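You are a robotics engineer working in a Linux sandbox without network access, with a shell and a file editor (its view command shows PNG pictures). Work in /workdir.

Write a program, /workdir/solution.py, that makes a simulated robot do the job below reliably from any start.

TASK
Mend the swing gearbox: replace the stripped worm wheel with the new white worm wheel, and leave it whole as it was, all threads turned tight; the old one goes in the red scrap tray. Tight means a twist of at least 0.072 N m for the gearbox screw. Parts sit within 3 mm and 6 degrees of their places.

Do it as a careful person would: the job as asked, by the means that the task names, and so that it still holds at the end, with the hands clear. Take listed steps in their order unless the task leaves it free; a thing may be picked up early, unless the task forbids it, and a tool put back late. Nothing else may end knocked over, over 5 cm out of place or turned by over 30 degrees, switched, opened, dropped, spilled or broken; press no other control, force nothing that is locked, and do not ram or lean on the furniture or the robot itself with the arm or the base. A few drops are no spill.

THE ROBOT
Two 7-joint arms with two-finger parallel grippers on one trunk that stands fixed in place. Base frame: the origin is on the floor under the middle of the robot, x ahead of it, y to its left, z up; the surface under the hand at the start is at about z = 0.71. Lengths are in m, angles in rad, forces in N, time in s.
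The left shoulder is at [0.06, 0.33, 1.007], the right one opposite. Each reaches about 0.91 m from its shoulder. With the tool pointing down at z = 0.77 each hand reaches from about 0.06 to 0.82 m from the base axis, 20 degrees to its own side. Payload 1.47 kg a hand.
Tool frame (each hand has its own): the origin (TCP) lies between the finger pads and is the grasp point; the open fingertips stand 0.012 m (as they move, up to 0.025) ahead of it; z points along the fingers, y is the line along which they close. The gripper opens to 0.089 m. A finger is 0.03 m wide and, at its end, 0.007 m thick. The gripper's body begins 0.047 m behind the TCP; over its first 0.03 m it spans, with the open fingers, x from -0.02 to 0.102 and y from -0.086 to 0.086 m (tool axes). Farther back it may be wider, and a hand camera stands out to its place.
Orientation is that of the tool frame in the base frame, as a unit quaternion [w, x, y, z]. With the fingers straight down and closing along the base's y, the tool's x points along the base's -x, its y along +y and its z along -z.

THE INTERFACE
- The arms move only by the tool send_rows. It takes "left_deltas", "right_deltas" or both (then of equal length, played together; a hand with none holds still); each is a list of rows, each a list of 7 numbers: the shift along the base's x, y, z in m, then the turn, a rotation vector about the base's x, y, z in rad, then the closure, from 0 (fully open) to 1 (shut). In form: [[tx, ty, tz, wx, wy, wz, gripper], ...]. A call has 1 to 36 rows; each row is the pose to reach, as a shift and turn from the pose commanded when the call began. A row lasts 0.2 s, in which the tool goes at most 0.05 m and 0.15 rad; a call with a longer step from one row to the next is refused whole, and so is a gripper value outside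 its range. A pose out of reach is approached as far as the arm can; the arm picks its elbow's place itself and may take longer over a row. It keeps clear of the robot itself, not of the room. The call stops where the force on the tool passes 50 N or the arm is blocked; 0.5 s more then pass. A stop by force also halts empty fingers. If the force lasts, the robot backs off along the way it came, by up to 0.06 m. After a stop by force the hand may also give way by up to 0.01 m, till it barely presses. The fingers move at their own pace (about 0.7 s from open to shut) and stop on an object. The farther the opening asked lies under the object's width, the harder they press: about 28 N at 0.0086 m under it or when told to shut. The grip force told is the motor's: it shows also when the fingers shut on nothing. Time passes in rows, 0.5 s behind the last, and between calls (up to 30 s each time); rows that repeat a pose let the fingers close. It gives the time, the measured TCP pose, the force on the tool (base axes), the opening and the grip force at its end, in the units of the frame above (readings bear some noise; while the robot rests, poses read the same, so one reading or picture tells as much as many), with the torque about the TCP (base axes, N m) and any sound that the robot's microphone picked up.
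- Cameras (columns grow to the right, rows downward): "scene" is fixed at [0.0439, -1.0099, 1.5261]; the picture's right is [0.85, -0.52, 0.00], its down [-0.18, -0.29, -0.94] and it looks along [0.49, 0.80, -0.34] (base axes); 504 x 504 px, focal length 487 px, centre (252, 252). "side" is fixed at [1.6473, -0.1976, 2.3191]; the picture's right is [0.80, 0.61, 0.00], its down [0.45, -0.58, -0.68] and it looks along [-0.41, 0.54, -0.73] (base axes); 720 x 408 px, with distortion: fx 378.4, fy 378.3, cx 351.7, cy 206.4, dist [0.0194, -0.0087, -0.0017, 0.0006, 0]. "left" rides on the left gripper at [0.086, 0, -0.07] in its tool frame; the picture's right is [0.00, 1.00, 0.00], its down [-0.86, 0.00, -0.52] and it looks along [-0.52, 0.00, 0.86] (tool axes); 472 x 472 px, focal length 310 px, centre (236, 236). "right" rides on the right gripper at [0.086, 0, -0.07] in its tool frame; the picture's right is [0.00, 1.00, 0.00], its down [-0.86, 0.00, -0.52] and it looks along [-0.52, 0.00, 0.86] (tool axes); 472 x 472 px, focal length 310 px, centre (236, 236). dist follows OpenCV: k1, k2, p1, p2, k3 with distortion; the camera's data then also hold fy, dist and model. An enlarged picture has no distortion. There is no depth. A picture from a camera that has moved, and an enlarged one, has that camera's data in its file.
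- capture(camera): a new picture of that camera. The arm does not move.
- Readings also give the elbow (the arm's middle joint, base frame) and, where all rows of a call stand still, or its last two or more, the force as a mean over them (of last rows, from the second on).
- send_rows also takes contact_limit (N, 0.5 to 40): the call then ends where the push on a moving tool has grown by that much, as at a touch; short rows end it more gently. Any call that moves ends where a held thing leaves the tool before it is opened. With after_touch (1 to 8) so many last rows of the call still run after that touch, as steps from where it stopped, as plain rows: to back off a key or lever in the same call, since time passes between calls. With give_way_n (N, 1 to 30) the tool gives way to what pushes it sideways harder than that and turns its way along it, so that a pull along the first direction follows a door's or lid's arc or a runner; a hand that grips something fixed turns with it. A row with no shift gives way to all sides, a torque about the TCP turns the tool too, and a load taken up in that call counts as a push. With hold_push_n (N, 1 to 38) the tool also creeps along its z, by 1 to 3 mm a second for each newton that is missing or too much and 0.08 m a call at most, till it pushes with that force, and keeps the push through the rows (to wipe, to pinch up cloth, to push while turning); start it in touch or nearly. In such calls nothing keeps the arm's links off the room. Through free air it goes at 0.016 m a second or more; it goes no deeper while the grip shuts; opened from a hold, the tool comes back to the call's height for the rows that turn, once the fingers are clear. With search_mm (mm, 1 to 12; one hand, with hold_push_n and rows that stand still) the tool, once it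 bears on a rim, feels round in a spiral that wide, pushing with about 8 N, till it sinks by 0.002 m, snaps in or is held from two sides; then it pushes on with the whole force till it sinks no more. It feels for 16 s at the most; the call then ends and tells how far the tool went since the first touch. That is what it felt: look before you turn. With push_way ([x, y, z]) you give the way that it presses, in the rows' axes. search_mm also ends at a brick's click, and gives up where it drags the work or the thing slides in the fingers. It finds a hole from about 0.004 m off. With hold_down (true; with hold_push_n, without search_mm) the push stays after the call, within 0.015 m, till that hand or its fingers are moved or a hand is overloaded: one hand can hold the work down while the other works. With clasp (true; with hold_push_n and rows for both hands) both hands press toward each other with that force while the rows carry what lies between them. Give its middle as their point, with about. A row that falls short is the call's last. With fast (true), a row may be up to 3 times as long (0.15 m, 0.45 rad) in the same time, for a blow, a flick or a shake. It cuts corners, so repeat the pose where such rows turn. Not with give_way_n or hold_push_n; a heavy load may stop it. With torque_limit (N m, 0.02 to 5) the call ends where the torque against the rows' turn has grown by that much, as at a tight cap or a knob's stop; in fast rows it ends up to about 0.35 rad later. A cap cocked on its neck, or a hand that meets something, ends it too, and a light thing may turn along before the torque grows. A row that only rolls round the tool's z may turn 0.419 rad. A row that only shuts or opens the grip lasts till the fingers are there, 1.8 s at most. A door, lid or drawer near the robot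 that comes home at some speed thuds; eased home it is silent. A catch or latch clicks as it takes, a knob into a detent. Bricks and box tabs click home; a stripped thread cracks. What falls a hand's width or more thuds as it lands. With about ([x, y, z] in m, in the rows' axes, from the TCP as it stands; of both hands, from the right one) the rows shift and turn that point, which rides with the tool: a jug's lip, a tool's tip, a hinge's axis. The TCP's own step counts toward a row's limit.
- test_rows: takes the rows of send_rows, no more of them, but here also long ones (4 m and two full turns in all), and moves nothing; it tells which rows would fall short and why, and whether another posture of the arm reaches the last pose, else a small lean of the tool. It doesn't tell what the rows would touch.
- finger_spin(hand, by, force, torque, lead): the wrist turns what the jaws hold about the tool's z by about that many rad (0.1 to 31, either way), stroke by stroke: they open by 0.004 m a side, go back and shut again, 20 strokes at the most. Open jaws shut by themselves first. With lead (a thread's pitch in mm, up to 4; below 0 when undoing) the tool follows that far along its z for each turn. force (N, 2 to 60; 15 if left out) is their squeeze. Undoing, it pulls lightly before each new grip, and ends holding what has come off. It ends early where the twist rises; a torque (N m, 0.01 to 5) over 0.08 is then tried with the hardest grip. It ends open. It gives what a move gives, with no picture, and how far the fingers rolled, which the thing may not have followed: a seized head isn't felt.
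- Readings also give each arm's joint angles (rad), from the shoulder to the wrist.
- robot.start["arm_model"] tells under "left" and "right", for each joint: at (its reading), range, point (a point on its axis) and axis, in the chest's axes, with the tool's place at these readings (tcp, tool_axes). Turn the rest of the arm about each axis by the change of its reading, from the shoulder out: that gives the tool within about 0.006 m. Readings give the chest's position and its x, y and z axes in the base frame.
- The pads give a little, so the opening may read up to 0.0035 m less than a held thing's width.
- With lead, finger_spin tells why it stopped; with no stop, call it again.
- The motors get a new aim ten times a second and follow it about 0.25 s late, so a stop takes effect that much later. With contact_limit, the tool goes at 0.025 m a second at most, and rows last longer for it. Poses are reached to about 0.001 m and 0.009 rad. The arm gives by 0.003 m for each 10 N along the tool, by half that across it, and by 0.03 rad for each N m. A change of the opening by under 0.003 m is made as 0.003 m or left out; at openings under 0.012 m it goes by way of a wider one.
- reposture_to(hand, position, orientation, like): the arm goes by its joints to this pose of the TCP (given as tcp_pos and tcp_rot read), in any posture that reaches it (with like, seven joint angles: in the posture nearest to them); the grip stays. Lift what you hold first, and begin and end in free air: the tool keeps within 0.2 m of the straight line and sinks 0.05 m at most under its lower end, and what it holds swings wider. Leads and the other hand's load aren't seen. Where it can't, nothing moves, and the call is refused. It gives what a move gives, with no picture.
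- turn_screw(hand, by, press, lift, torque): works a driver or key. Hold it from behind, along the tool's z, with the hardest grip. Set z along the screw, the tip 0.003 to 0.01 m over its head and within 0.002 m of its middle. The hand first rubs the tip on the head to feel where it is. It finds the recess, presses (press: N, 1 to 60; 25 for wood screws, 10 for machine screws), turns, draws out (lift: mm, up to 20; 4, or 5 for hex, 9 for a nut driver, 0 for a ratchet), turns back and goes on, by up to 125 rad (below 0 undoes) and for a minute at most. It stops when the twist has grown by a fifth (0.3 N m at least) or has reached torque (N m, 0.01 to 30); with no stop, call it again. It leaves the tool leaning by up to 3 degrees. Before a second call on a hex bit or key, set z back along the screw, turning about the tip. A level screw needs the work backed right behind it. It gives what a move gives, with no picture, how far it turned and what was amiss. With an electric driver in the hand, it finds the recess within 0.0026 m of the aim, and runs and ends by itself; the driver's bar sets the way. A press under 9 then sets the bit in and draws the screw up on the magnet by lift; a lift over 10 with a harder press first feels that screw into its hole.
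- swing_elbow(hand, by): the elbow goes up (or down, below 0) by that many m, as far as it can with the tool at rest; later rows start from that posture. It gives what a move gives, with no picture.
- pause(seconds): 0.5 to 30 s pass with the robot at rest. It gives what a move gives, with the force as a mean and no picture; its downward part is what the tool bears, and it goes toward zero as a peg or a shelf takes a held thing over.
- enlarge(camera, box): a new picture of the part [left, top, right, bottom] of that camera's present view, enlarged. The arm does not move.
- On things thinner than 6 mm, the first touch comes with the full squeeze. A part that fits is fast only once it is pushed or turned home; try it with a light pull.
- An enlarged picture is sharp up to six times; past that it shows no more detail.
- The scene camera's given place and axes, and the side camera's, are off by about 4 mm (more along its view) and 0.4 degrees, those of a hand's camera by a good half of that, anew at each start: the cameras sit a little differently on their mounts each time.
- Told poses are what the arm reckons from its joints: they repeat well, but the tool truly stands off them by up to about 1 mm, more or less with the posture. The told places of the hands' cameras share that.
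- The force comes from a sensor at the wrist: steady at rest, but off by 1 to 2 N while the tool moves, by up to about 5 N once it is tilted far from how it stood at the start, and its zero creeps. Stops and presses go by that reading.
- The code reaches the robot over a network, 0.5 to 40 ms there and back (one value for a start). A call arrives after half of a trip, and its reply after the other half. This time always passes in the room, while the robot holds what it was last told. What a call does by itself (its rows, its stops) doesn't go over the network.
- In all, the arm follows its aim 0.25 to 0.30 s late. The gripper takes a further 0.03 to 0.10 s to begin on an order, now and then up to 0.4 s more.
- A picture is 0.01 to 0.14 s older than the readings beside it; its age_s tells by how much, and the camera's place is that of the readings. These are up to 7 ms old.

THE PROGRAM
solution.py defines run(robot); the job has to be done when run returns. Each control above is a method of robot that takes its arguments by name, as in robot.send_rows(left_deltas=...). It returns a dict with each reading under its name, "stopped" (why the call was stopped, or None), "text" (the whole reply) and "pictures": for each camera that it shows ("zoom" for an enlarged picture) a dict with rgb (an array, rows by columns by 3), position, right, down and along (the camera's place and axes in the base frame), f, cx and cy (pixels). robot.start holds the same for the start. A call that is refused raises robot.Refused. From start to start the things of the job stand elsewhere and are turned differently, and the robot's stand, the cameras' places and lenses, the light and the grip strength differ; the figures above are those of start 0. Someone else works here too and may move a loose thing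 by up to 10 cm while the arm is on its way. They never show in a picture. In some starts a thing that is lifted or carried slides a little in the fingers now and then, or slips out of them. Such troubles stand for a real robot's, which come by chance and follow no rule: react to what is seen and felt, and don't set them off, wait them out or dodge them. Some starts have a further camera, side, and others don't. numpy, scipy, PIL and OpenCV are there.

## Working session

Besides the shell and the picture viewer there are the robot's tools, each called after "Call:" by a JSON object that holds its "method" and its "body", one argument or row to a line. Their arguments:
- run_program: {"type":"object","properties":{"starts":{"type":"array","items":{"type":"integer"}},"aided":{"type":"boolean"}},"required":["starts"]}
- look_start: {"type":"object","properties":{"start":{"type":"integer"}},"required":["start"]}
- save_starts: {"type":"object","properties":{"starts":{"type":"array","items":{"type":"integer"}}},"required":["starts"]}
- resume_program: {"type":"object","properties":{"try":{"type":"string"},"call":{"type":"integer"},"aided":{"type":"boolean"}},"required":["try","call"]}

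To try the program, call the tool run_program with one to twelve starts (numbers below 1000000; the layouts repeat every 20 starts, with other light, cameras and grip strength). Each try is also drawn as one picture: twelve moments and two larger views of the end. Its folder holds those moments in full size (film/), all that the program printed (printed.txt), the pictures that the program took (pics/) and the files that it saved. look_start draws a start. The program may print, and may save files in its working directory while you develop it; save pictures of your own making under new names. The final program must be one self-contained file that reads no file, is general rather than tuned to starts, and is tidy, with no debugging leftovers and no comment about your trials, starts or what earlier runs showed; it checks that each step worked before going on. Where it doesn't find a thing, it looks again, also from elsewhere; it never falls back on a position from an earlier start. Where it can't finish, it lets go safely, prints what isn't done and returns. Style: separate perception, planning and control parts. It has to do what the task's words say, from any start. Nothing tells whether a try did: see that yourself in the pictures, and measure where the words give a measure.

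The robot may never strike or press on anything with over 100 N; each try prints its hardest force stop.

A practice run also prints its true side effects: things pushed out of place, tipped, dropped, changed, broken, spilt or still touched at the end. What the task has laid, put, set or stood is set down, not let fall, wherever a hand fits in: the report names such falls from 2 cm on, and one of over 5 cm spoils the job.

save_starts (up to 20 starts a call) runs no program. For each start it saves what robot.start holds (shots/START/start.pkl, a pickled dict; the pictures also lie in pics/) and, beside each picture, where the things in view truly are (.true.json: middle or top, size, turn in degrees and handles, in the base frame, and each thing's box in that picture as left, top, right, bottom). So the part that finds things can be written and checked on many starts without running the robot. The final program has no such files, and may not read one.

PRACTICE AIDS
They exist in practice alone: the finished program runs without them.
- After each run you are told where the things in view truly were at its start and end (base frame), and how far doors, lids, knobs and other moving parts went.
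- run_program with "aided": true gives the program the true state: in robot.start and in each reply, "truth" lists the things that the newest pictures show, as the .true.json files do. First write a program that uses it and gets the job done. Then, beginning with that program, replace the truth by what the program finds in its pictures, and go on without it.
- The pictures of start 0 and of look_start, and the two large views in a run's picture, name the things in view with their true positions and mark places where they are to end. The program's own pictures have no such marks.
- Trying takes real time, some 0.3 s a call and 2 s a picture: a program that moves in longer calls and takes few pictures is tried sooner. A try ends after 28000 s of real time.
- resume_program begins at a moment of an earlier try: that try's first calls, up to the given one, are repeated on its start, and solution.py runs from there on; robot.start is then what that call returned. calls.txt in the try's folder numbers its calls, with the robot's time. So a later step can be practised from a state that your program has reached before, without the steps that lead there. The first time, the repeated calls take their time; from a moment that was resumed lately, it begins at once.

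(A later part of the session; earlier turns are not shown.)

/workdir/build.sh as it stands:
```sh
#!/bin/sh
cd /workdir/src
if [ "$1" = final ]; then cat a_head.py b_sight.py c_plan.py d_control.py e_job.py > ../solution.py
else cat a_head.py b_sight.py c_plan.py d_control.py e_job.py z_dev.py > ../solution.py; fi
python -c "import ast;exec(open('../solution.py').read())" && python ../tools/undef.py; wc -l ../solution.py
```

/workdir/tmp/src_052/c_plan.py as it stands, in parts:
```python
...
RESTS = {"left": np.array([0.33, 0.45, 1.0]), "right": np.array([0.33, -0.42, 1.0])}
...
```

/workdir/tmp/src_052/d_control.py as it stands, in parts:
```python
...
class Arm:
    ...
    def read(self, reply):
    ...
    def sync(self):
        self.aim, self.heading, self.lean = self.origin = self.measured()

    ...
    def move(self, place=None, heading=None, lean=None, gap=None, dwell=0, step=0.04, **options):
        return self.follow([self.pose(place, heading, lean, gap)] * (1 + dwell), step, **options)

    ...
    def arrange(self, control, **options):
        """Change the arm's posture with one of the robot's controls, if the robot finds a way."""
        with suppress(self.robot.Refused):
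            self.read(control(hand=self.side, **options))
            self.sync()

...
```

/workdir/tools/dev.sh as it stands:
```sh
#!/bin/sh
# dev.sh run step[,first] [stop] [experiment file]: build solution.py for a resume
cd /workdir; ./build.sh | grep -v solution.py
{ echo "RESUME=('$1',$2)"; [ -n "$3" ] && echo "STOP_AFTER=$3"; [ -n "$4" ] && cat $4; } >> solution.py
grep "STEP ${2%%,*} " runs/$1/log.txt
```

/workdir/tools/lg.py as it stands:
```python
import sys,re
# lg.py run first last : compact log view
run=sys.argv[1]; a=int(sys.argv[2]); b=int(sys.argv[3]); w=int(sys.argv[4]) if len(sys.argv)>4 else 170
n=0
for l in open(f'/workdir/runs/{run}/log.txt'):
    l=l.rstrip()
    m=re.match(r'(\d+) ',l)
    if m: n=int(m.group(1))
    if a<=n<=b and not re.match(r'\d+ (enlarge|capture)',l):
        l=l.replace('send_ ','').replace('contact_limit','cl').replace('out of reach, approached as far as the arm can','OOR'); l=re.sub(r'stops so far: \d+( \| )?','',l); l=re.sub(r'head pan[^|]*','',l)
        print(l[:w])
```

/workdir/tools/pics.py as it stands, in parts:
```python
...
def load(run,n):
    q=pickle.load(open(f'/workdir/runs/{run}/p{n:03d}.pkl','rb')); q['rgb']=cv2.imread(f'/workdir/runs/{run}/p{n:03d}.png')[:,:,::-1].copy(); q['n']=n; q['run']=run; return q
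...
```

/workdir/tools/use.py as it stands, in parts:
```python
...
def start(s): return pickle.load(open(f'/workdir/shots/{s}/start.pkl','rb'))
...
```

```bash
cd /workdir && python tools/lg.py 054_start308 186 230 260 | cut -c1-260
```

```text
186 376 r 0.5185 -0.3181 0.8795 h-0.551 F 0.3 -0.2 0.2 Tz 0.02 o 0.0 J 0.0 0.0 0.57 n=7
>> take_out>retrieve>is_in_hole>inspect_rack>sight
## truth screws [0.523, -0.317, 0.908] 31 [0.542, -0.077, 0.773] 0 [0.557, -0.313, 0.725] 0
## find_pattern [ 0.5567 -0.3453] -1.5436 sc [1.1 0.52 2.05] off [0.3 1.3 0.2]
>> take_out>retrieve>seize_fallen>examine>travel[screw]
188 378 r 0.5335 -0.3118 0.8817 h-1.044 F 0.3 -0.4 0.0 Tz 0.0 o 0.0 J 0.0 0.0 1.08 n=5
>> take_out>retrieve>seize_fallen>examine[screw]
## truth screws [0.537, -0.312, 0.91] 31 [0.542, -0.077, 0.773] 0 [0.557, -0.313, 0.725] 0
>> take_out>retrieve>seize_fallen>examine>travel[screw]
190 381 r 0.5377 -0.3972 0.8813 h1.153 F 0.2 -0.2 0.0 Tz 0.01 o 0.0 J -0.1 0.0 -1.3 n=10
>> take_out>retrieve>seize_fallen>examine[screw]
## truth screws [0.536, -0.394, 0.91] 31 [0.542, -0.077, 0.773] 0 [0.557, -0.313, 0.725] 0
## find_lying Lying(middle=([ 0.5676, -0.345 , 0.73 ]), tilt=(1.3439035240356338), direction=(0.07407407407407406), score=0.511418342590332)
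>> take_out>retrieve>seize_fallen>shake_out>travel
192 387 r 0.3567 -0.3644 0.8794 h-0.112 F 0.1 -0.3 -0.3 Tz 0.0 o 0.0 J -0.1 0.0 -0.01 n=9
193 394 r 0.3558 -0.3644 0.7464 h-0.118 F 0.2 -0.3 -0.1 Tz 0.0 o 0.0 J -0.1 -0.0 0.02 n=4 cl=8
>> take_out>retrieve>seize_fallen>shake_out
194 399 r 0.3563 -0.365 0.7458 h-0.118 F 0.3 -0.3 0.0 Tz 0.0 o 0.0889 J -0.1 0.0 -0.01 n=20
>> take_out>retrieve>seize_fallen>shake_out>rise
195 400 r 0.3554 -0.3648 0.9092 h-0.120 F 0.1 -0.3 -0.2 Tz 0.02 o 0.0889 J -0.1 0.0 -0.01 n=5
>> take_out>retrieve>seize_fallen>locate_fallen>examine>travel[screw]
196 402 r 0.4342 -0.3161 0.8812 h-1.071 F 0.0 -0.2 -0.3 Tz 0.01 o 0.0 J -0.3 0.1 1.04 n=7
>> take_out>retrieve>seize_fallen>locate_fallen>examine[screw]
## truth screws [0.361, -0.368, 0.713] 77 [0.542, -0.077, 0.773] 0 [0.557, -0.313, 0.725] 0
>> take_out>retrieve>seize_fallen>locate_fallen>examine>travel[screw]
198 405 r 0.4355 -0.4027 0.8812 h1.132 F 0.2 -0.1 0.0 Tz 0.01 o 0.0 J -0.1 -0.0 -1.3 n=10
>> take_out>retrieve>seize_fallen>locate_fallen>examine[screw]
## find_lying Lying(middle=([ 0.4645, -0.3448, 0.723 ]), tilt=(1.3439035240356338), direction=(4.71238898038469), score=0.6337430477142334)
>> take_out>retrieve>seize_fallen>locate_fallen>search_fallen>search>travel[screw]
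200 410 r 0.4167 -0.3587 1.029 h-2.532 F -0.1 -0.3 -0.2 Tz 0.0 o 0.0 J -0.5 0.1 2.32 n=14
>> take_out>retrieve>seize_fallen>locate_fallen>search_fallen>search[screw]
## find_oddments [([ 0.5648, -0.3078, 0.7145]), ([ 0.4558, -0.2578, 0.7145]), ([ 0.4668, -0.3398, 0.7145]), ([ 0.3608, -0.3628, 0.7145]), ([ 0.5528, -0.2158, 0.7145]), ([ 0.4648, -0.2938, 0.7145]), ([ 0.4658, -0.3238, 0.7145]), ([ 0.4658, -0.3878, 0.7145]), ([
>> take_out>retrieve>seize_fallen>locate_fallen>search_fallen>search>recognise[screw]
## find_lying Lying(middle=([ 0.3613, -0.3628, 0.715 ]), tilt=(1.3439035240356338), direction=(1.2587675134330676), score=1.3045406341552734)
## find_lying Lying(middle=([ 0.5663, -0.2207, 0.723 ]), tilt=(1.3439035240356338), direction=(2.3430021016667024), score=0.6985088586807251)
## find_lying Lying(middle=([ 0.4553, -0.4868, 0.715 ]), tilt=(1.3439035240356338), direction=(1.7453292519943295), score=0.6387787461280823)
## find_lying Lying(middle=([ 0.5794, -0.2084, 0.715 ]), tilt=(1.3439035240356338), direction=(0.6981317007977318), score=0.6380646824836731)
## find_lying Lying(middle=([ 0.4263, -0.3724, 0.723 ]), tilt=(1.3439035240356338), direction=(1.6712551779202554), score=0.4308851361274719)
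## find_lying Lying(middle=([ 0.6124, -0.2537, 0.715 ]), tilt=(1.3439035240356338), direction=(3.564732578062733), score=0.7211189866065979)
## find_lying Lying(middle=([ 0.4759, -0.1865, 0.7126]), tilt=(3.141592653589793), direction=(0.03703703703703703), score=0.7849239706993103)
## find_lying Lying(middle=([ 0.6138, -0.1293, 0.715 ]), tilt=(1.3439035240356338), direction=(4.611930129259331), score=0.6364601254463196)
>> take_out>retrieve>seize_fallen>locate_fallen>search_fallen>search>recognise>examine>travel[screw]
210 422 r 0.3404 -0.3196 0.8817 h-1.106 F 0.2 -0.4 -0.1 Tz -0.01 o 0.0 J -0.1 0.1 1.05 n=9
>> take_out>retrieve>seize_fallen>locate_fallen>search_fallen>search>recognise>examine[screw]
>> take_out>retrieve>seize_fallen>locate_fallen>search_fallen>search>recognise>examine>travel[screw]
212 424 r 0.3398 -0.4061 0.8819 h1.091 F 0.3 -0.3 -0.1 Tz 0.0 o 0.0 J 0.2 -0.3 -1.1 n=10
>> take_out>retrieve>seize_fallen>locate_fallen>search_fallen>search>recognise>examine[screw]
## find_lying Lying(middle=([ 0.3622, -0.3632, 0.715 ]), tilt=(1.3439035240356338), direction=(1.2587675134330676), score=1.3579621315002441)
>> take_out>retrieve>seize_fallen>seize>travel[screw]
214 428 r 0.3655 -0.3523 0.8796 h1.260 F 0.2 -0.4 0.1 Tz 0.0 o 0.0169 J 0.3 -0.2 -1.14 n=4
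215 433 r 0.3653 -0.3527 0.7532 h1.260 F 0.0 -0.2 0.2 Tz 0.0 o 0.0169 J 0.4 -0.0 -1.32 n=4 cl=8
>> take_out>retrieve>seize_fallen>seize>touch[screw]
216 437 r 0.3659 -0.353 0.7349 h1.260 F 0.0 -0.3 0.0 Tz 0.0 o 0.0169 J 0.4 0.2 -1.45 n=14 cl=2 stopped in row 14 (right hand): touch
>> take_out>retrieve>seize_fallen>seize[screw]
217 438 r 0.3656 -0.3531 0.7359 h1.260 F 0.0 -0.2 0.1 Tz 0.0 o 0.0169 J 0.4 0.1 -1.44 n=1
>> take_out>retrieve>seize_fallen>seize>grip>stay[screw]
218 439 r 0.3656 -0.3531 0.7359 h1.260 F 0.0 -0.2 -0.1 Tz 0.0 o 0.0086 J 0.4 0.1 -1.44 n=3
>> take_out>retrieve>seize_fallen>seize>rise[screw]
219 440 r 0.3655 -0.3526 0.7656 h1.260 F -0.1 -0.1 -0.2 Tz -0.01 o 0.0086 J 0.4 -0.1 -1.27 n=4
>> take_out>retrieve>lean_heading>rest>rise
220 442 r 0.365 -0.3534 0.9092 h1.260 F 0.0 -0.2 -0.4 Tz -0.01 o 0.0086 J 0.3 -0.2 -1.14 n=4
>> take_out>retrieve>lean_heading>rest
221 443 r 0.3298 -0.4196 0.9987 h1.177 F 0.1 -0.1 -0.2 Tz -0.01 o 0.0086 J 0.2 -0.3 -1.2 n=3
>> take_out>retrieve>lean_heading>rest>arrange
222 445 repos r 0.3295 -0.4202 1.0004 h-0.321 F 0.0 -0.3 0.0 Tz 0.0 o 0.0086 J -0.3 -0.0 0.0
>> take_out>retrieve>lean_heading>can_follow
223 test_rows r right hand would fall short: row 6 (row 6: the arm can't take that pose from this posture; short by 0.014 m and 0.646 rad; another posture of the arm reaches the last pose)
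## TROUBLE there is no room to turn a fallen part over
>>
## truth screws [0.315, -0.415, 0.978] 75
>> let_go>stay
226 446 l 0.3301 0.4502 0.9999 h0.419 F 0.4 0.1 -0.1 Tz 0.0 o 0.0 J -0.4 -0.0 0.01 n=3
227 448 r 0.3295 -0.4201 1.0004 h-0.317 F 0.0 -0.3 0.1 Tz 0.0 o 0.0086 J -0.3 -0.0 0.0 n=3
>> let_go>park>lay>lean_over>travel[screw]
228 451 r 0.3858 -0.1939 0.8785 h0.838 F -0.1 -0.1 0.0 Tz 0.0 o 0.0086 J 0.2 0.1 -0.51 n=16
229 456 r 0.3856 -0.1948 0.7902 h0.838 F 0.0 -0.1 0.0 Tz 0.0 o 0.0086 J 0.1 0.0 -0.46 n=3 cl=8
>> let_go>park>lay>lean_over[screw]
230 456 r 0.3854 -0.1948 0.7903 h0.838 F -0.1 -0.2 0.0 Tz 0.0 o 0.0086 J 0.1 0.0 -0.46 n=1
```

```bash
cd /workdir && python tools/lg.py 054_start308 438 460 330 | cut -c1-330
```

```text
438 766 r 0.4886 -0.1392 0.7967 h0.755 F 0.3 0.2 1.0 Tz -0.03 o 0.0 J -1.1 -0.5 -1.39 n=7 cl=2 stopped in row 4 (right hand): touch
>> take_out>retrieve>feel_in>feel_down
439 767 r 0.4892 -0.1381 0.7977 h0.755 F 0.0 0.3 0.1 Tz -0.03 o 0.0 J -1.1 -0.5 -1.39 n=3
>> take_out>retrieve>feel_in>feel_down>touch
440 768 r 0.4892 -0.1382 0.7966 h0.755 F 0.1 0.2 0.6 Tz -0.05 o 0.0 J -1.1 -0.5 -1.39 n=7 cl=2 stopped in row 4 (right hand): touch
>> take_out>retrieve>feel_in>feel_down
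441 770 r 0.49 -0.1373 0.7978 h0.751 F -0.2 0.2 0.0 Tz -0.04 o 0.0 J -1.1 -0.5 -1.38 n=3
>> take_out>retrieve>feel_in>feel_down>touch
442 771 r 0.4899 -0.1371 0.7969 h0.751 F 0.2 0.3 0.7 Tz -0.04 o 0.0 J -1.1 -0.5 -1.38 n=7 cl=2 stopped in row 5 (right hand): touch
## feel_down (False, (4.2))
>> take_out>retrieve>feel_in>rise
443 772 r 0.4897 -0.1371 0.9088 h0.750 F 0.0 0.0 0.0 Tz -0.02 o 0.0 J -1.1 -0.2 -1.23 n=3
## TROUBLE a screw does not go into its hole
>>
## truth screws [0.473, -0.153, 0.898] 48
## truth screws [0.473, -0.152, 0.898] 48
>> let_go>stay
446 774 l 0.33 0.45 1.0 h0.419 F 0.5 0.4 -0.3 Tz 0.01 o 0.0 J -0.4 -0.0 0.01 n=3
447 775 r 0.4901 -0.137 0.9084 h0.755 F 0.1 0.1 0.1 Tz -0.01 o 0.0 J -1.1 -0.2 -1.24 n=3
>> let_go>rest>rise
448 776 l 0.33 0.45 1.0 h0.419 F 0.5 0.4 -0.2 Tz 0.0 o 0.0 J -0.4 -0.0 0.01 n=1
>> let_go>rest
449 776 l 0.33 0.45 1.0 h0.419 F 0.6 0.4 -0.1 Tz 0.0 o 0.0 J -0.4 -0.0 0.01 n=1
>> let_go>rest>arrange
450 777 repos l 0.33 0.45 1.0 h0.419 F 0.4 0.5 0.0 Tz 0.01 o 0.0 J -0.4 -0.0 0.01
>> let_go>rest>rise
451 778 r 0.4901 -0.137 0.9084 h0.755 F -0.1 0.1 0.1 Tz -0.03 o 0.0 J -1.1 -0.2 -1.24 n=1
>> let_go>rest>arrange
452 780 swing r 0.4902 -0.1368 0.9096 h0.740 F -0.1 0.4 0.2 Tz -0.05 o 0.0 J -0.4 -0.6 -0.27 by=0.2 right hand OOR: row 1
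>> let_go>rest
453 782 r 0.3299 -0.4208 0.9991 h0.730 F 0.0 0.4 -0.1 Tz -0.01 o 0.0 J -0.9 -3.1 1.98 n=10
>> let_go>rest>arrange
454 REFUSED reposture_to it found no way there; nothing moved
>> take_out>retrieve>is_in_hole>inspect>sight_gearbox>sight>travel
455 785 r 0.4662 -0.1164 0.9128 h0.838 F 0.1 0.4 0.1 Tz 0.01 o 0.0 J -2.0 -2.4 2.25 n=11
>> take_out>retrieve>is_in_hole>inspect>sight_gearbox>sight
## truth screws [0.455, -0.127, 0.932] 30 [0.542, -0.077, 0.773] 0
## find_pattern [ 0.4987 -0.0807] 2.4090 sc [1.66 0.29 1.18] off [0.3 0.1 0.3]
>> take_out>retrieve>is_in_hole>inspect_rack>sight>travel
457 788 r 0.4658 -0.1173 0.9129 h-0.313 F -0.1 0.2 0.0 Tz 0.0 o 0.0 J -1.9 -1.9 3.06 n=13 right hand OOR: row 5 (row 5: joint 6, 7 at its end (1 is at the shoulder); short by 0.001 m and 0.192 rad)
## TROUBLE the right arm does not reach [ 0.558 -0.295  0.88 ]
>>
## truth screws [0.451, -0.112, 0.932] 30 [0.542, -0.077, 0.773] 0
>> let_go>stay
460 789 l 0.33 0.4499 1.0 h0.419 F 0.6 0.6 -0.2 Tz 0.01 o 0.0 J -0.4 -0.0 0.01 n=3
```

```bash
cd /workdir && python tools/lg.py 054_start308 290 336 200 | grep -v "^## find_lying" | cut -c1-200 | tail -62
```

```text
304 581 r 0.3789 -0.251 0.8816 h1.582 F -0.2 0.1 0.3 Tz 0.0 o 0.0 J 0.4 -0.1 -1.28 n=10
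>> take_out>retrieve>seize_fallen>locate_fallen>examine[screw]
>> take_out>retrieve>seize_fallen>seize>travel[screw]
306 585 r 0.3857 -0.194 0.8792 h0.875 F -0.2 -0.1 0.0 Tz 0.0 o 0.0169 J 0.4 0.0 -0.49 n=6
307 591 r 0.3854 -0.1939 0.7544 h0.869 F -0.3 0.2 0.1 Tz 0.0 o 0.0169 J 0.3 -0.0 -0.47 n=4 cl=8
>> take_out>retrieve>seize_fallen>seize>touch[screw]
308 594 r 0.3852 -0.1938 0.7347 h0.871 F -0.2 0.3 0.2 Tz 0.0 o 0.0169 J 0.3 -0.0 -0.46 n=14 cl=2 stopped in row 14 (right hand): touch
>> take_out>retrieve>seize_fallen>seize[screw]
309 595 r 0.3853 -0.1937 0.7356 h0.871 F 0.0 0.2 0.1 Tz 0.0 o 0.0169 J 0.3 -0.0 -0.46 n=1
>> take_out>retrieve>seize_fallen>seize>grip>stay[screw]
310 596 r 0.3853 -0.1937 0.7356 h0.871 F 0.0 0.2 0.1 Tz 0.0 o 0.0086 J 0.3 -0.0 -0.46 n=3
>> take_out>retrieve>seize_fallen>seize>rise[screw]
311 598 r 0.3852 -0.1938 0.7654 h0.871 F -0.2 0.2 0.1 Tz -0.01 o 0.0086 J 0.3 -0.0 -0.47 n=4
>> take_out>retrieve>lean_heading>rest>rise
312 599 r 0.3846 -0.1939 0.9089 h0.869 F 0.0 0.1 -0.1 Tz 0.01 o 0.0086 J 0.3 0.0 -0.49 n=4
>> take_out>retrieve>lean_heading>rest
313 601 r 0.3299 -0.4205 0.9989 h0.875 F -0.2 0.2 0.1 Tz -0.01 o 0.0086 J 0.1 -0.2 -0.98 n=7
>> take_out>retrieve>lean_heading>rest>arrange
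314 603 repos r 0.3306 -0.4194 0.9997 h-0.319 F -0.1 0.0 0.4 Tz 0.0 o 0.0 J -0.3 -0.0 0.01
>> take_out>retrieve>lean_heading>can_follow
315 test_rows r every row is in reach
>> take_out>retrieve>lean_over>travel
316 607 r 0.5076 -0.1114 0.8794 h0.738 F -0.2 0.1 0.2 Tz 0.0 o 0.0 J 0.1 -0.1 -0.22 n=12
317 609 r 0.5071 -0.1108 0.8381 h0.738 F -0.3 0.1 0.2 Tz 0.0 o 0.0 J 0.1 -0.1 -0.19 n=2 cl=8
>> take_out>retrieve>lean_over
318 612 r 0.4862 -0.1315 0.8326 h0.733 F -0.3 0.0 0.5 Tz -0.03 o 0.0 J -1.1 -0.3 -1.54 n=10
319 613 r 0.4858 -0.1308 0.8115 h0.711 F -0.1 0.2 0.4 Tz -0.02 o 0.0 J -1.1 -0.4 -1.55 n=3
>> take_out>retrieve>touch_tip>touch
320 616 r 0.4864 -0.1302 0.7967 h0.746 F 0.0 0.1 0.9 Tz -0.03 o 0.0 J -1.1 -0.4 -1.55 n=15 cl=2 stopped in row 13 (right hand): touch
>> take_out>retrieve>feel_in
321 617 r 0.4864 -0.1365 0.8 h0.755 F -0.3 0.1 0.3 Tz -0.03 o 0.0 J -1.1 -0.4 -1.54 n=3
>> take_out>retrieve>feel_in>feel_down>touch
322 619 r 0.4864 -0.1363 0.7968 h0.746 F 0.2 0.3 1.0 Tz -0.02 o 0.0 J -1.1 -0.5 -1.54 n=8 cl=2 stopped in row 5 (right hand): touch
>> take_out>retrieve>feel_in>feel_down
323 620 r 0.4881 -0.1362 0.7985 h0.754 F -0.1 0.2 0.4 Tz -0.05 o 0.0 J -1.1 -0.4 -1.54 n=3
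>> take_out>retrieve>feel_in>feel_down>touch
324 621 r 0.488 -0.1359 0.7967 h0.755 F 0.0 0.3 0.8 Tz -0.04 o 0.0 J -1.1 -0.5 -1.54 n=7 cl=2 stopped in row 4 (right hand): touch
>> take_out>retrieve>feel_in>feel_down
325 622 r 0.4868 -0.1357 0.7981 h0.746 F -0.2 0.2 0.3 Tz -0.05 o 0.0 J -1.1 -0.5 -1.54 n=3
>> take_out>retrieve>feel_in>feel_down>touch
326 624 r 0.487 -0.1356 0.7967 h0.755 F 0.2 0.3 1.0 Tz -0.03 o 0.0 J -1.1 -0.5 -1.54 n=7 cl=2 stopped in row 5 (right hand): touch
>> take_out>retrieve>feel_in>feel_down
327 625 r 0.486 -0.1353 0.7985 h0.749 F -0.1 0.0 0.4 Tz -0.02 o 0.0 J -1.1 -0.5 -1.54 n=3
>> take_out>retrieve>feel_in>feel_down>touch
328 626 r 0.4864 -0.1351 0.7966 h0.755 F 0.1 0.4 1.3 Tz -0.05 o 0.0 J -1.1 -0.5 -1.54 n=7 cl=2 stopped in row 4 (right hand): touch
>> take_out>retrieve>feel_in>feel_down
329 628 r 0.4858 -0.1362 0.7977 h0.749 F -0.1 0.1 0.4 Tz -0.03 o 0.0 J -1.1 -0.5 -1.53 n=3
>> take_out>retrieve>feel_in>feel_down>touch
330 629 r 0.4858 -0.1359 0.7967 h0.749 F 0.2 0.3 0.9 Tz -0.03 o 0.0 J -1.1 -0.5 -1.53 n=7 cl=2 stopped in row 5 (right hand): touch
>> take_out>retrieve>feel_in>feel_down
331 630 r 0.4861 -0.1376 0.7983 h0.749 F 0.0 0.2 0.4 Tz -0.02 o 0.0 J -1.1 -0.5 -1.53 n=3
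>> take_out>retrieve>feel_in>feel_down>touch
332 632 r 0.4862 -0.1373 0.7967 h0.749 F 0.1 0.3 0.5 Tz -0.03 o 0.0 J -1.1 -0.5 -1.53 n=7 cl=2 stopped in row 4 (right hand): touch
>> take_out>retrieve>feel_in>feel_down
333 633 r 0.4868 -0.1365 0.7981 h0.760 F -0.1 0.1 0.2 Tz -0.03 o 0.0 J -1.1 -0.5 -1.53 n=3
>> take_out>retrieve>feel_in>feel_down>touch
334 634 r 0.4869 -0.1367 0.7968 h0.755 F -0.1 0.3 0.8 Tz -0.02 o 0.0 J -1.1 -0.5 -1.52 n=7 cl=2 stopped in row 4 (right hand): touch
>> take_out>retrieve>feel_in>feel_down
335 635 r 0.4884 -0.1363 0.7984 h0.754 F -0.1 0.1 0.3 Tz -0.03 o 0.0 J -1.1 -0.5 -1.52 n=3
>> take_out>retrieve>feel_in>feel_down>touch
336 637 r 0.4886 -0.136 0.7968 h0.755 F 0.3 -0.1 1.2 Tz -0.02 o 0.0 J -1.1 -0.5 -1.52 n=7 cl=2 stopped in row 5 (right hand): touch
>> take_out>retrieve>feel_in>feel_down
```

```bash
cd /workdir && cat > tmp/x12.py <<'EOF'
def experiment(job,robot):
    a=job.right; a.heading=0.755
    for b in (job.left,job.right): b.read(robot.start); b.sync(); b.gap=0
    print(a.joints, a.place, a.reply['right_elbow'])
    a.arrange(robot.swing_elbow,by=0.2); print('swing',a.joints,a.reply['right_elbow'])
    for k in range(1,6):
        try: a.move(np.array([0.49,-0.137,0.909])*(1-k/5)+RESTS['right']*k/5)
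        except Unfinished as e: print(e)
        print('move',a.joints,a.reply['right_elbow'])
    return True
EOF
sh tools/dev.sh 053_start308 4 "" tmp/x12.py; python - <<'EOF'
import pickle,glob
s=pickle.load(open(glob.glob('/workdir/shots/8/start.pkl')[0],'rb'))
m=s['arm_model']
print(m.keys()); print(m['right']); print(s['chest position'],s['chest axes'])
EOF
grep -n "^28[0-9] " runs/054_start308/calls.txt | head -3; head -2 runs/054_start308/calls.txt; tail -1 runs/054_start308/calls.txt; grep -n swing runs/054_start308/calls.txt | head -3
```

```text
undefined [] unused ['persistent_id', 'persistent_load']
## STEP 4 after call 126
dict_keys(['left', 'right'])
{'at': [-1.05435, 0.64944, 1.4755, 1.71269, -0.65764, 1.39958, -2.61538], 'range': [[-3.05433, 3.05433], [-2.02458, 2.05949], [-3.05433, 3.05433], [-0.05236, 3.15905], [-3.05433, 3.05433], [-1.65806, 3.10669], [-3.05433, 3.05433]], 'point': [[0.06, -0.33, 0.0], [0.06, -0.33, 0.0], [0.1475, -0.4841, 0.2334], [0.1949, -0.4617, 0.2303], [0.5194, -0.3276, 0.2327], [0.5194, -0.3276, 0.2327], [0.5852, -0.2894, 0.1358]], 'axis': [[0.0, 0.0, 1.0], [0.8696, 0.4938, 0.0], [0.2986, -0.5259, 0.7964], [-0.3088, 0.7364, 0.602], [0.8517, 0.4958, -0.1696], [-0.5032, 0.8642, -0.0006], [0.001, -0.0001, -1.0]], 'slides': [False, False, False, False, False, False, False], 'tcp': [0.5854, -0.2894, -0.014], 'tool_axes': [[-1.0, -0.001, -0.001], [-0.001, 1.0, -0.0001], [0.001, -0.0001, -1.0]]}
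[-0.0, -0.0, 1.0069] [[1.0, -0.0002, 0.0], [0.0002, 1.0, 0.0], [0.0, 0.0, 1.0]]
280:280 543.8 s send_rows
281:281 545.5 s send_rows
282:282 547.1 s send_rows
1 0.9 s send_rows
2 4.6 s send_rows
544 886.5 s send_rows
5:5 8.8 s swing_elbow
145:145 309.9 s swing_elbow
452:452 779.5 s swing_elbow
```

Call:
{"method": "resume_program", "body": {
  "try": "054_start308",
  "call": 451,
  "aided": true
}}

```text
start 308: the program ran to its end; ended at 783 s after 6 calls; force stops 0; side effects: gear screw2 is still touched; picture: runs/055_start308/film.png
truly, at the start (base frame, m): pedestal fan motor middle [0.462, -0.046, 0.766], turned -42.0 degrees; white worm wheel middle [0.529, -0.261, 0.736], turned 18.0 degrees; black gearbox cover middle [0.499, -0.08, 0.788], turned -42.0 degrees; gearbox screw middle [0.456, -0.083, 0.773], turned -42.0 degrees; gearbox screw middle [0.501, -0.123, 0.773], turned -42.0 degrees; gearbox screw middle [0.542, -0.077, 0.773], turned -42.0 degrees; cream pull knob middle [0.499, -0.08, 0.823], turned -42.0 degrees; gear scrap top [0.515, 0.133, 0.714], turned -90.0 degrees; red scrap tray middle [0.515, 0.133, 0.722], turned -90.0 degrees; blue screwdriver middle [0.464, -0.298, 0.733], turned -89.0 degrees; gear board middle [0.512, -0.296, 0.721], turned -89.0 degrees; gearbox leaflet middle [0.706, -0.048, 0.844], turned -90.0 degrees; copper wire middle [0.63, 0.383, 0.718]
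truly, at the end (base frame, m): pedestal fan motor middle [0.462, -0.048, 0.766], turned -42.0 degrees; white worm wheel middle [0.302, 0.061, 0.728], turned 18.0 degrees; black gearbox cover middle [0.499, -0.081, 0.788], turned -42.0 degrees; gearbox screw middle [0.557, -0.313, 0.725], turned -132.0 degrees; gearbox screw middle [0.344, -0.408, 0.978], turned -3.0 degrees; cream pull knob middle [0.393, 0.128, 0.723], turned -42.0 degrees; gear scrap top [0.515, 0.133, 0.714], turned -90.0 degrees; blue screwdriver middle [0.464, -0.298, 0.733], turned -89.0 degrees; gear board middle [0.512, -0.296, 0.721], turned -89.0 degrees; copper wire middle [0.63, 0.383, 0.718]; wire spool middle [0.35, 0.844, 0.785], turned -90.0 degrees
[-1.147  1.225  1.297  2.857 -0.194 -0.92  -1.216] [ 0.489  -0.1346  0.9181] [0.2211, -0.5651, 1.0931]
swing [-0.342  0.51   0.438  2.749 -0.634 -1.281 -0.213] [0.241, -0.3709, 1.2391]
move [-0.497  0.422  0.323  2.855 -0.894 -1.316 -0.173] [0.2142, -0.3939, 1.254]
move [-0.661  0.309  0.164  2.899 -1.227 -1.323 -0.072] [0.174, -0.4078, 1.27]
move [-0.806  0.229  0.     2.862 -1.56  -1.347  0.058] [0.141, -0.4148, 1.2811]
move [-0.923  0.201 -0.138  2.759 -1.831 -1.421  0.182] [0.12, -0.422, 1.2839]
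move [-1.007  0.218 -0.236  2.609 -2.009 -1.527  0.279] [0.1102, -0.4331, 1.282]
calls 132 cpu 1
```

```bash
cd /workdir && sed -n 1,149p src/a_head.py
```

```text
"""Mend the swing gearbox of a pedestal fan: swap its stripped worm wheel for the new one.

The right hand takes the gearbox apart and builds it up again. The left hand holds the motor
down while the knob is pulled, brings the old wheel to the tray, and holds the screwdriver while
the right hand changes its grip on it.
"""
from contextlib import suppress
from dataclasses import dataclass, replace
from functools import partial
from itertools import permutations, product

import cv2
import numpy as np
from scipy.optimize import least_squares
from scipy.spatial.transform import Rotation

# ---------------------------------------------------------------------------------------------
# Geometry
# ---------------------------------------------------------------------------------------------

UP = np.array([0.0, 0.0, 1.0])


class Unfinished(Exception):
    """A step of the job could not be done."""


class Slipped(Unfinished):
    """What the hand was to hold is not, or no longer, between its fingers."""


class Missing(Unfinished):
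    """A thing is not where it was looked for."""


class OutOfReach(Unfinished):
    """The arm, in the posture that it has, does not get to a pose."""


def wrap(angle):
    return (angle + np.pi) % (2 * np.pi) - np.pi


def unit(angle):
    return np.array([np.cos(angle), np.sin(angle)])


def bearing(vector):
    return float(np.arctan2(vector[1], vector[0]))


def length(vector):
    return float(np.linalg.norm(vector))


def at(xy, z):
    return np.array([xy[0], xy[1], z])


def turn(rotation_vector):
    return Rotation.from_rotvec(rotation_vector).as_matrix()


def tool_axes(heading, lean=(0, 0, 0)):
    """Axes of a tool that points down, camera side toward heading, and is then turned by lean."""
    c, s = unit(heading)
    return turn(lean) @ np.array([[c, s, 0], [s, -c, 0], [0, 0, -1.0]])


def lean_towards(direction, angle):
    """The lean that brings the wrist toward a compass direction."""
    return angle * at(unit(direction + np.pi / 2), 0)


# ---------------------------------------------------------------------------------------------
# The shapes of the hand and of the work (m)
# ---------------------------------------------------------------------------------------------

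FULL_GAP = 0.089
FINGERTIP = 0.0248
FINGER_WIDTH = 0.03
FINGER_BOXES = np.array([[[-0.015, -0.008, 0.012], [0.015, 0.008, FINGERTIP]],
                         [[-0.015, -0.014, -0.005], [0.015, 0.014, 0.012]],
                         [[-0.015, -0.035, -0.047], [0.015, 0.035, -0.005]]])
BODY_BOXES = np.array([[[-0.02, -0.086, -0.077], [0.102, 0.086, -0.047]],
                       [[-0.045, -0.086, -0.3], [0.102, 0.086, -0.077]]])
CAMERA_PLACE = np.array([0.086, 0.0, -0.07])
CAMERA_AXES = np.array([[0, 1, 0], [-0.856, 0, -0.517], [-0.517, 0, 0.856]])
SHOULDERS = {"left": np.array([0.06, 0.33]), "right": np.array([0.06, -0.33])}

TABLE = 0.71
BOARD_TOP = TABLE + 0.008
FOOT_TOP = TABLE + 0.014
TRAY_FLOOR = TABLE + 0.004
HOUSING_TOP = TABLE + 0.063
SPINDLE_TOP = TABLE + 0.113
PLATE = 0.0037
PLATE_TOP = HOUSING_TOP + PLATE
PLATE_EDGE = 0.038
HEAD = 0.0036
HEAD_TOP = PLATE_TOP + HEAD
PITCH = 0.0007
THREAD = 0.005
RACK_TOP = BOARD_TOP + 0.007
SCREW_LAYOUT = np.array([[0.030, 0.031], [-0.030, 0.031], [-0.030, -0.031]])
MOTOR_CORNERS = np.array([[0.027, 0.022], [0.027, -0.022]])
RACK_LAYOUT = np.array([[-0.032, 0], [0, 0], [0.032, 0]])
DRIVER_AXIS = TABLE + 0.0235
DRIVER_SLOPE = np.radians(3.4)
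HANDLE_WIDTH = 0.029
HANDLE_GAP = 0.052
SHAFT_RADIUS = 0.003
DRIVER_REACH = 0.176

# Upright boxes as (along, across, half the length, half the width, top, whether a part can lie on it).
# Those of the motor count from the spindle, the others from the screwdriver's butt.
MOTOR_BLOCKS = ((0.05, 0, 0.1, 0.055, FOOT_TOP, True),
                (0, 0, 0.039, 0.038, PLATE_TOP, True),
                (0, 0, 0.0135, 0.0135, TABLE + 0.126, False),
                (0.085, -0.016, 0.037, 0.034, TABLE + 0.088, False),
                (0.09, -0.016, 0.06, 0.008, TABLE + 0.06, False))
BOARD_BLOCKS = ((0.102, 0.048, 0.1125, 0.08, BOARD_TOP, True),
                (0.152, 0.093, 0.045, 0.009, RACK_TOP, True))
DRIVER_BLOCKS = ((0.055, 0, 0.055, 0.016, DRIVER_AXIS + 0.016, False),
                 (0.155, 0, 0.05, 0.006, DRIVER_AXIS, False))
EASEL_BLOCKS = tuple((-0.14, 0.25 + 0.65 * height, 0.21, 0.1, TABLE + height + 0.03, False)
                     for height in np.arange(0, 0.25, 0.03))

WHOLE, FAR, NEAR = 0, 1, -1
EITHER, BRIGHT, DARK = 0, 1, -1


@dataclass(frozen=True)
class Rim:
    """A circular edge: how far under the top it lies, which half shows, how its inside looks."""
    radius: float
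    drop: float = 0.0
    arc: int = WHOLE
    shade: int = EITHER


@dataclass(frozen=True)
class Shape:
    """A turned part's outline as (height, radius) steps, and the tilts at which it can lie.

    Heights count from the middle of its widest stretch, which is where a fallen part is gripped.
    """
    outline: tuple
    tilts: tuple
```

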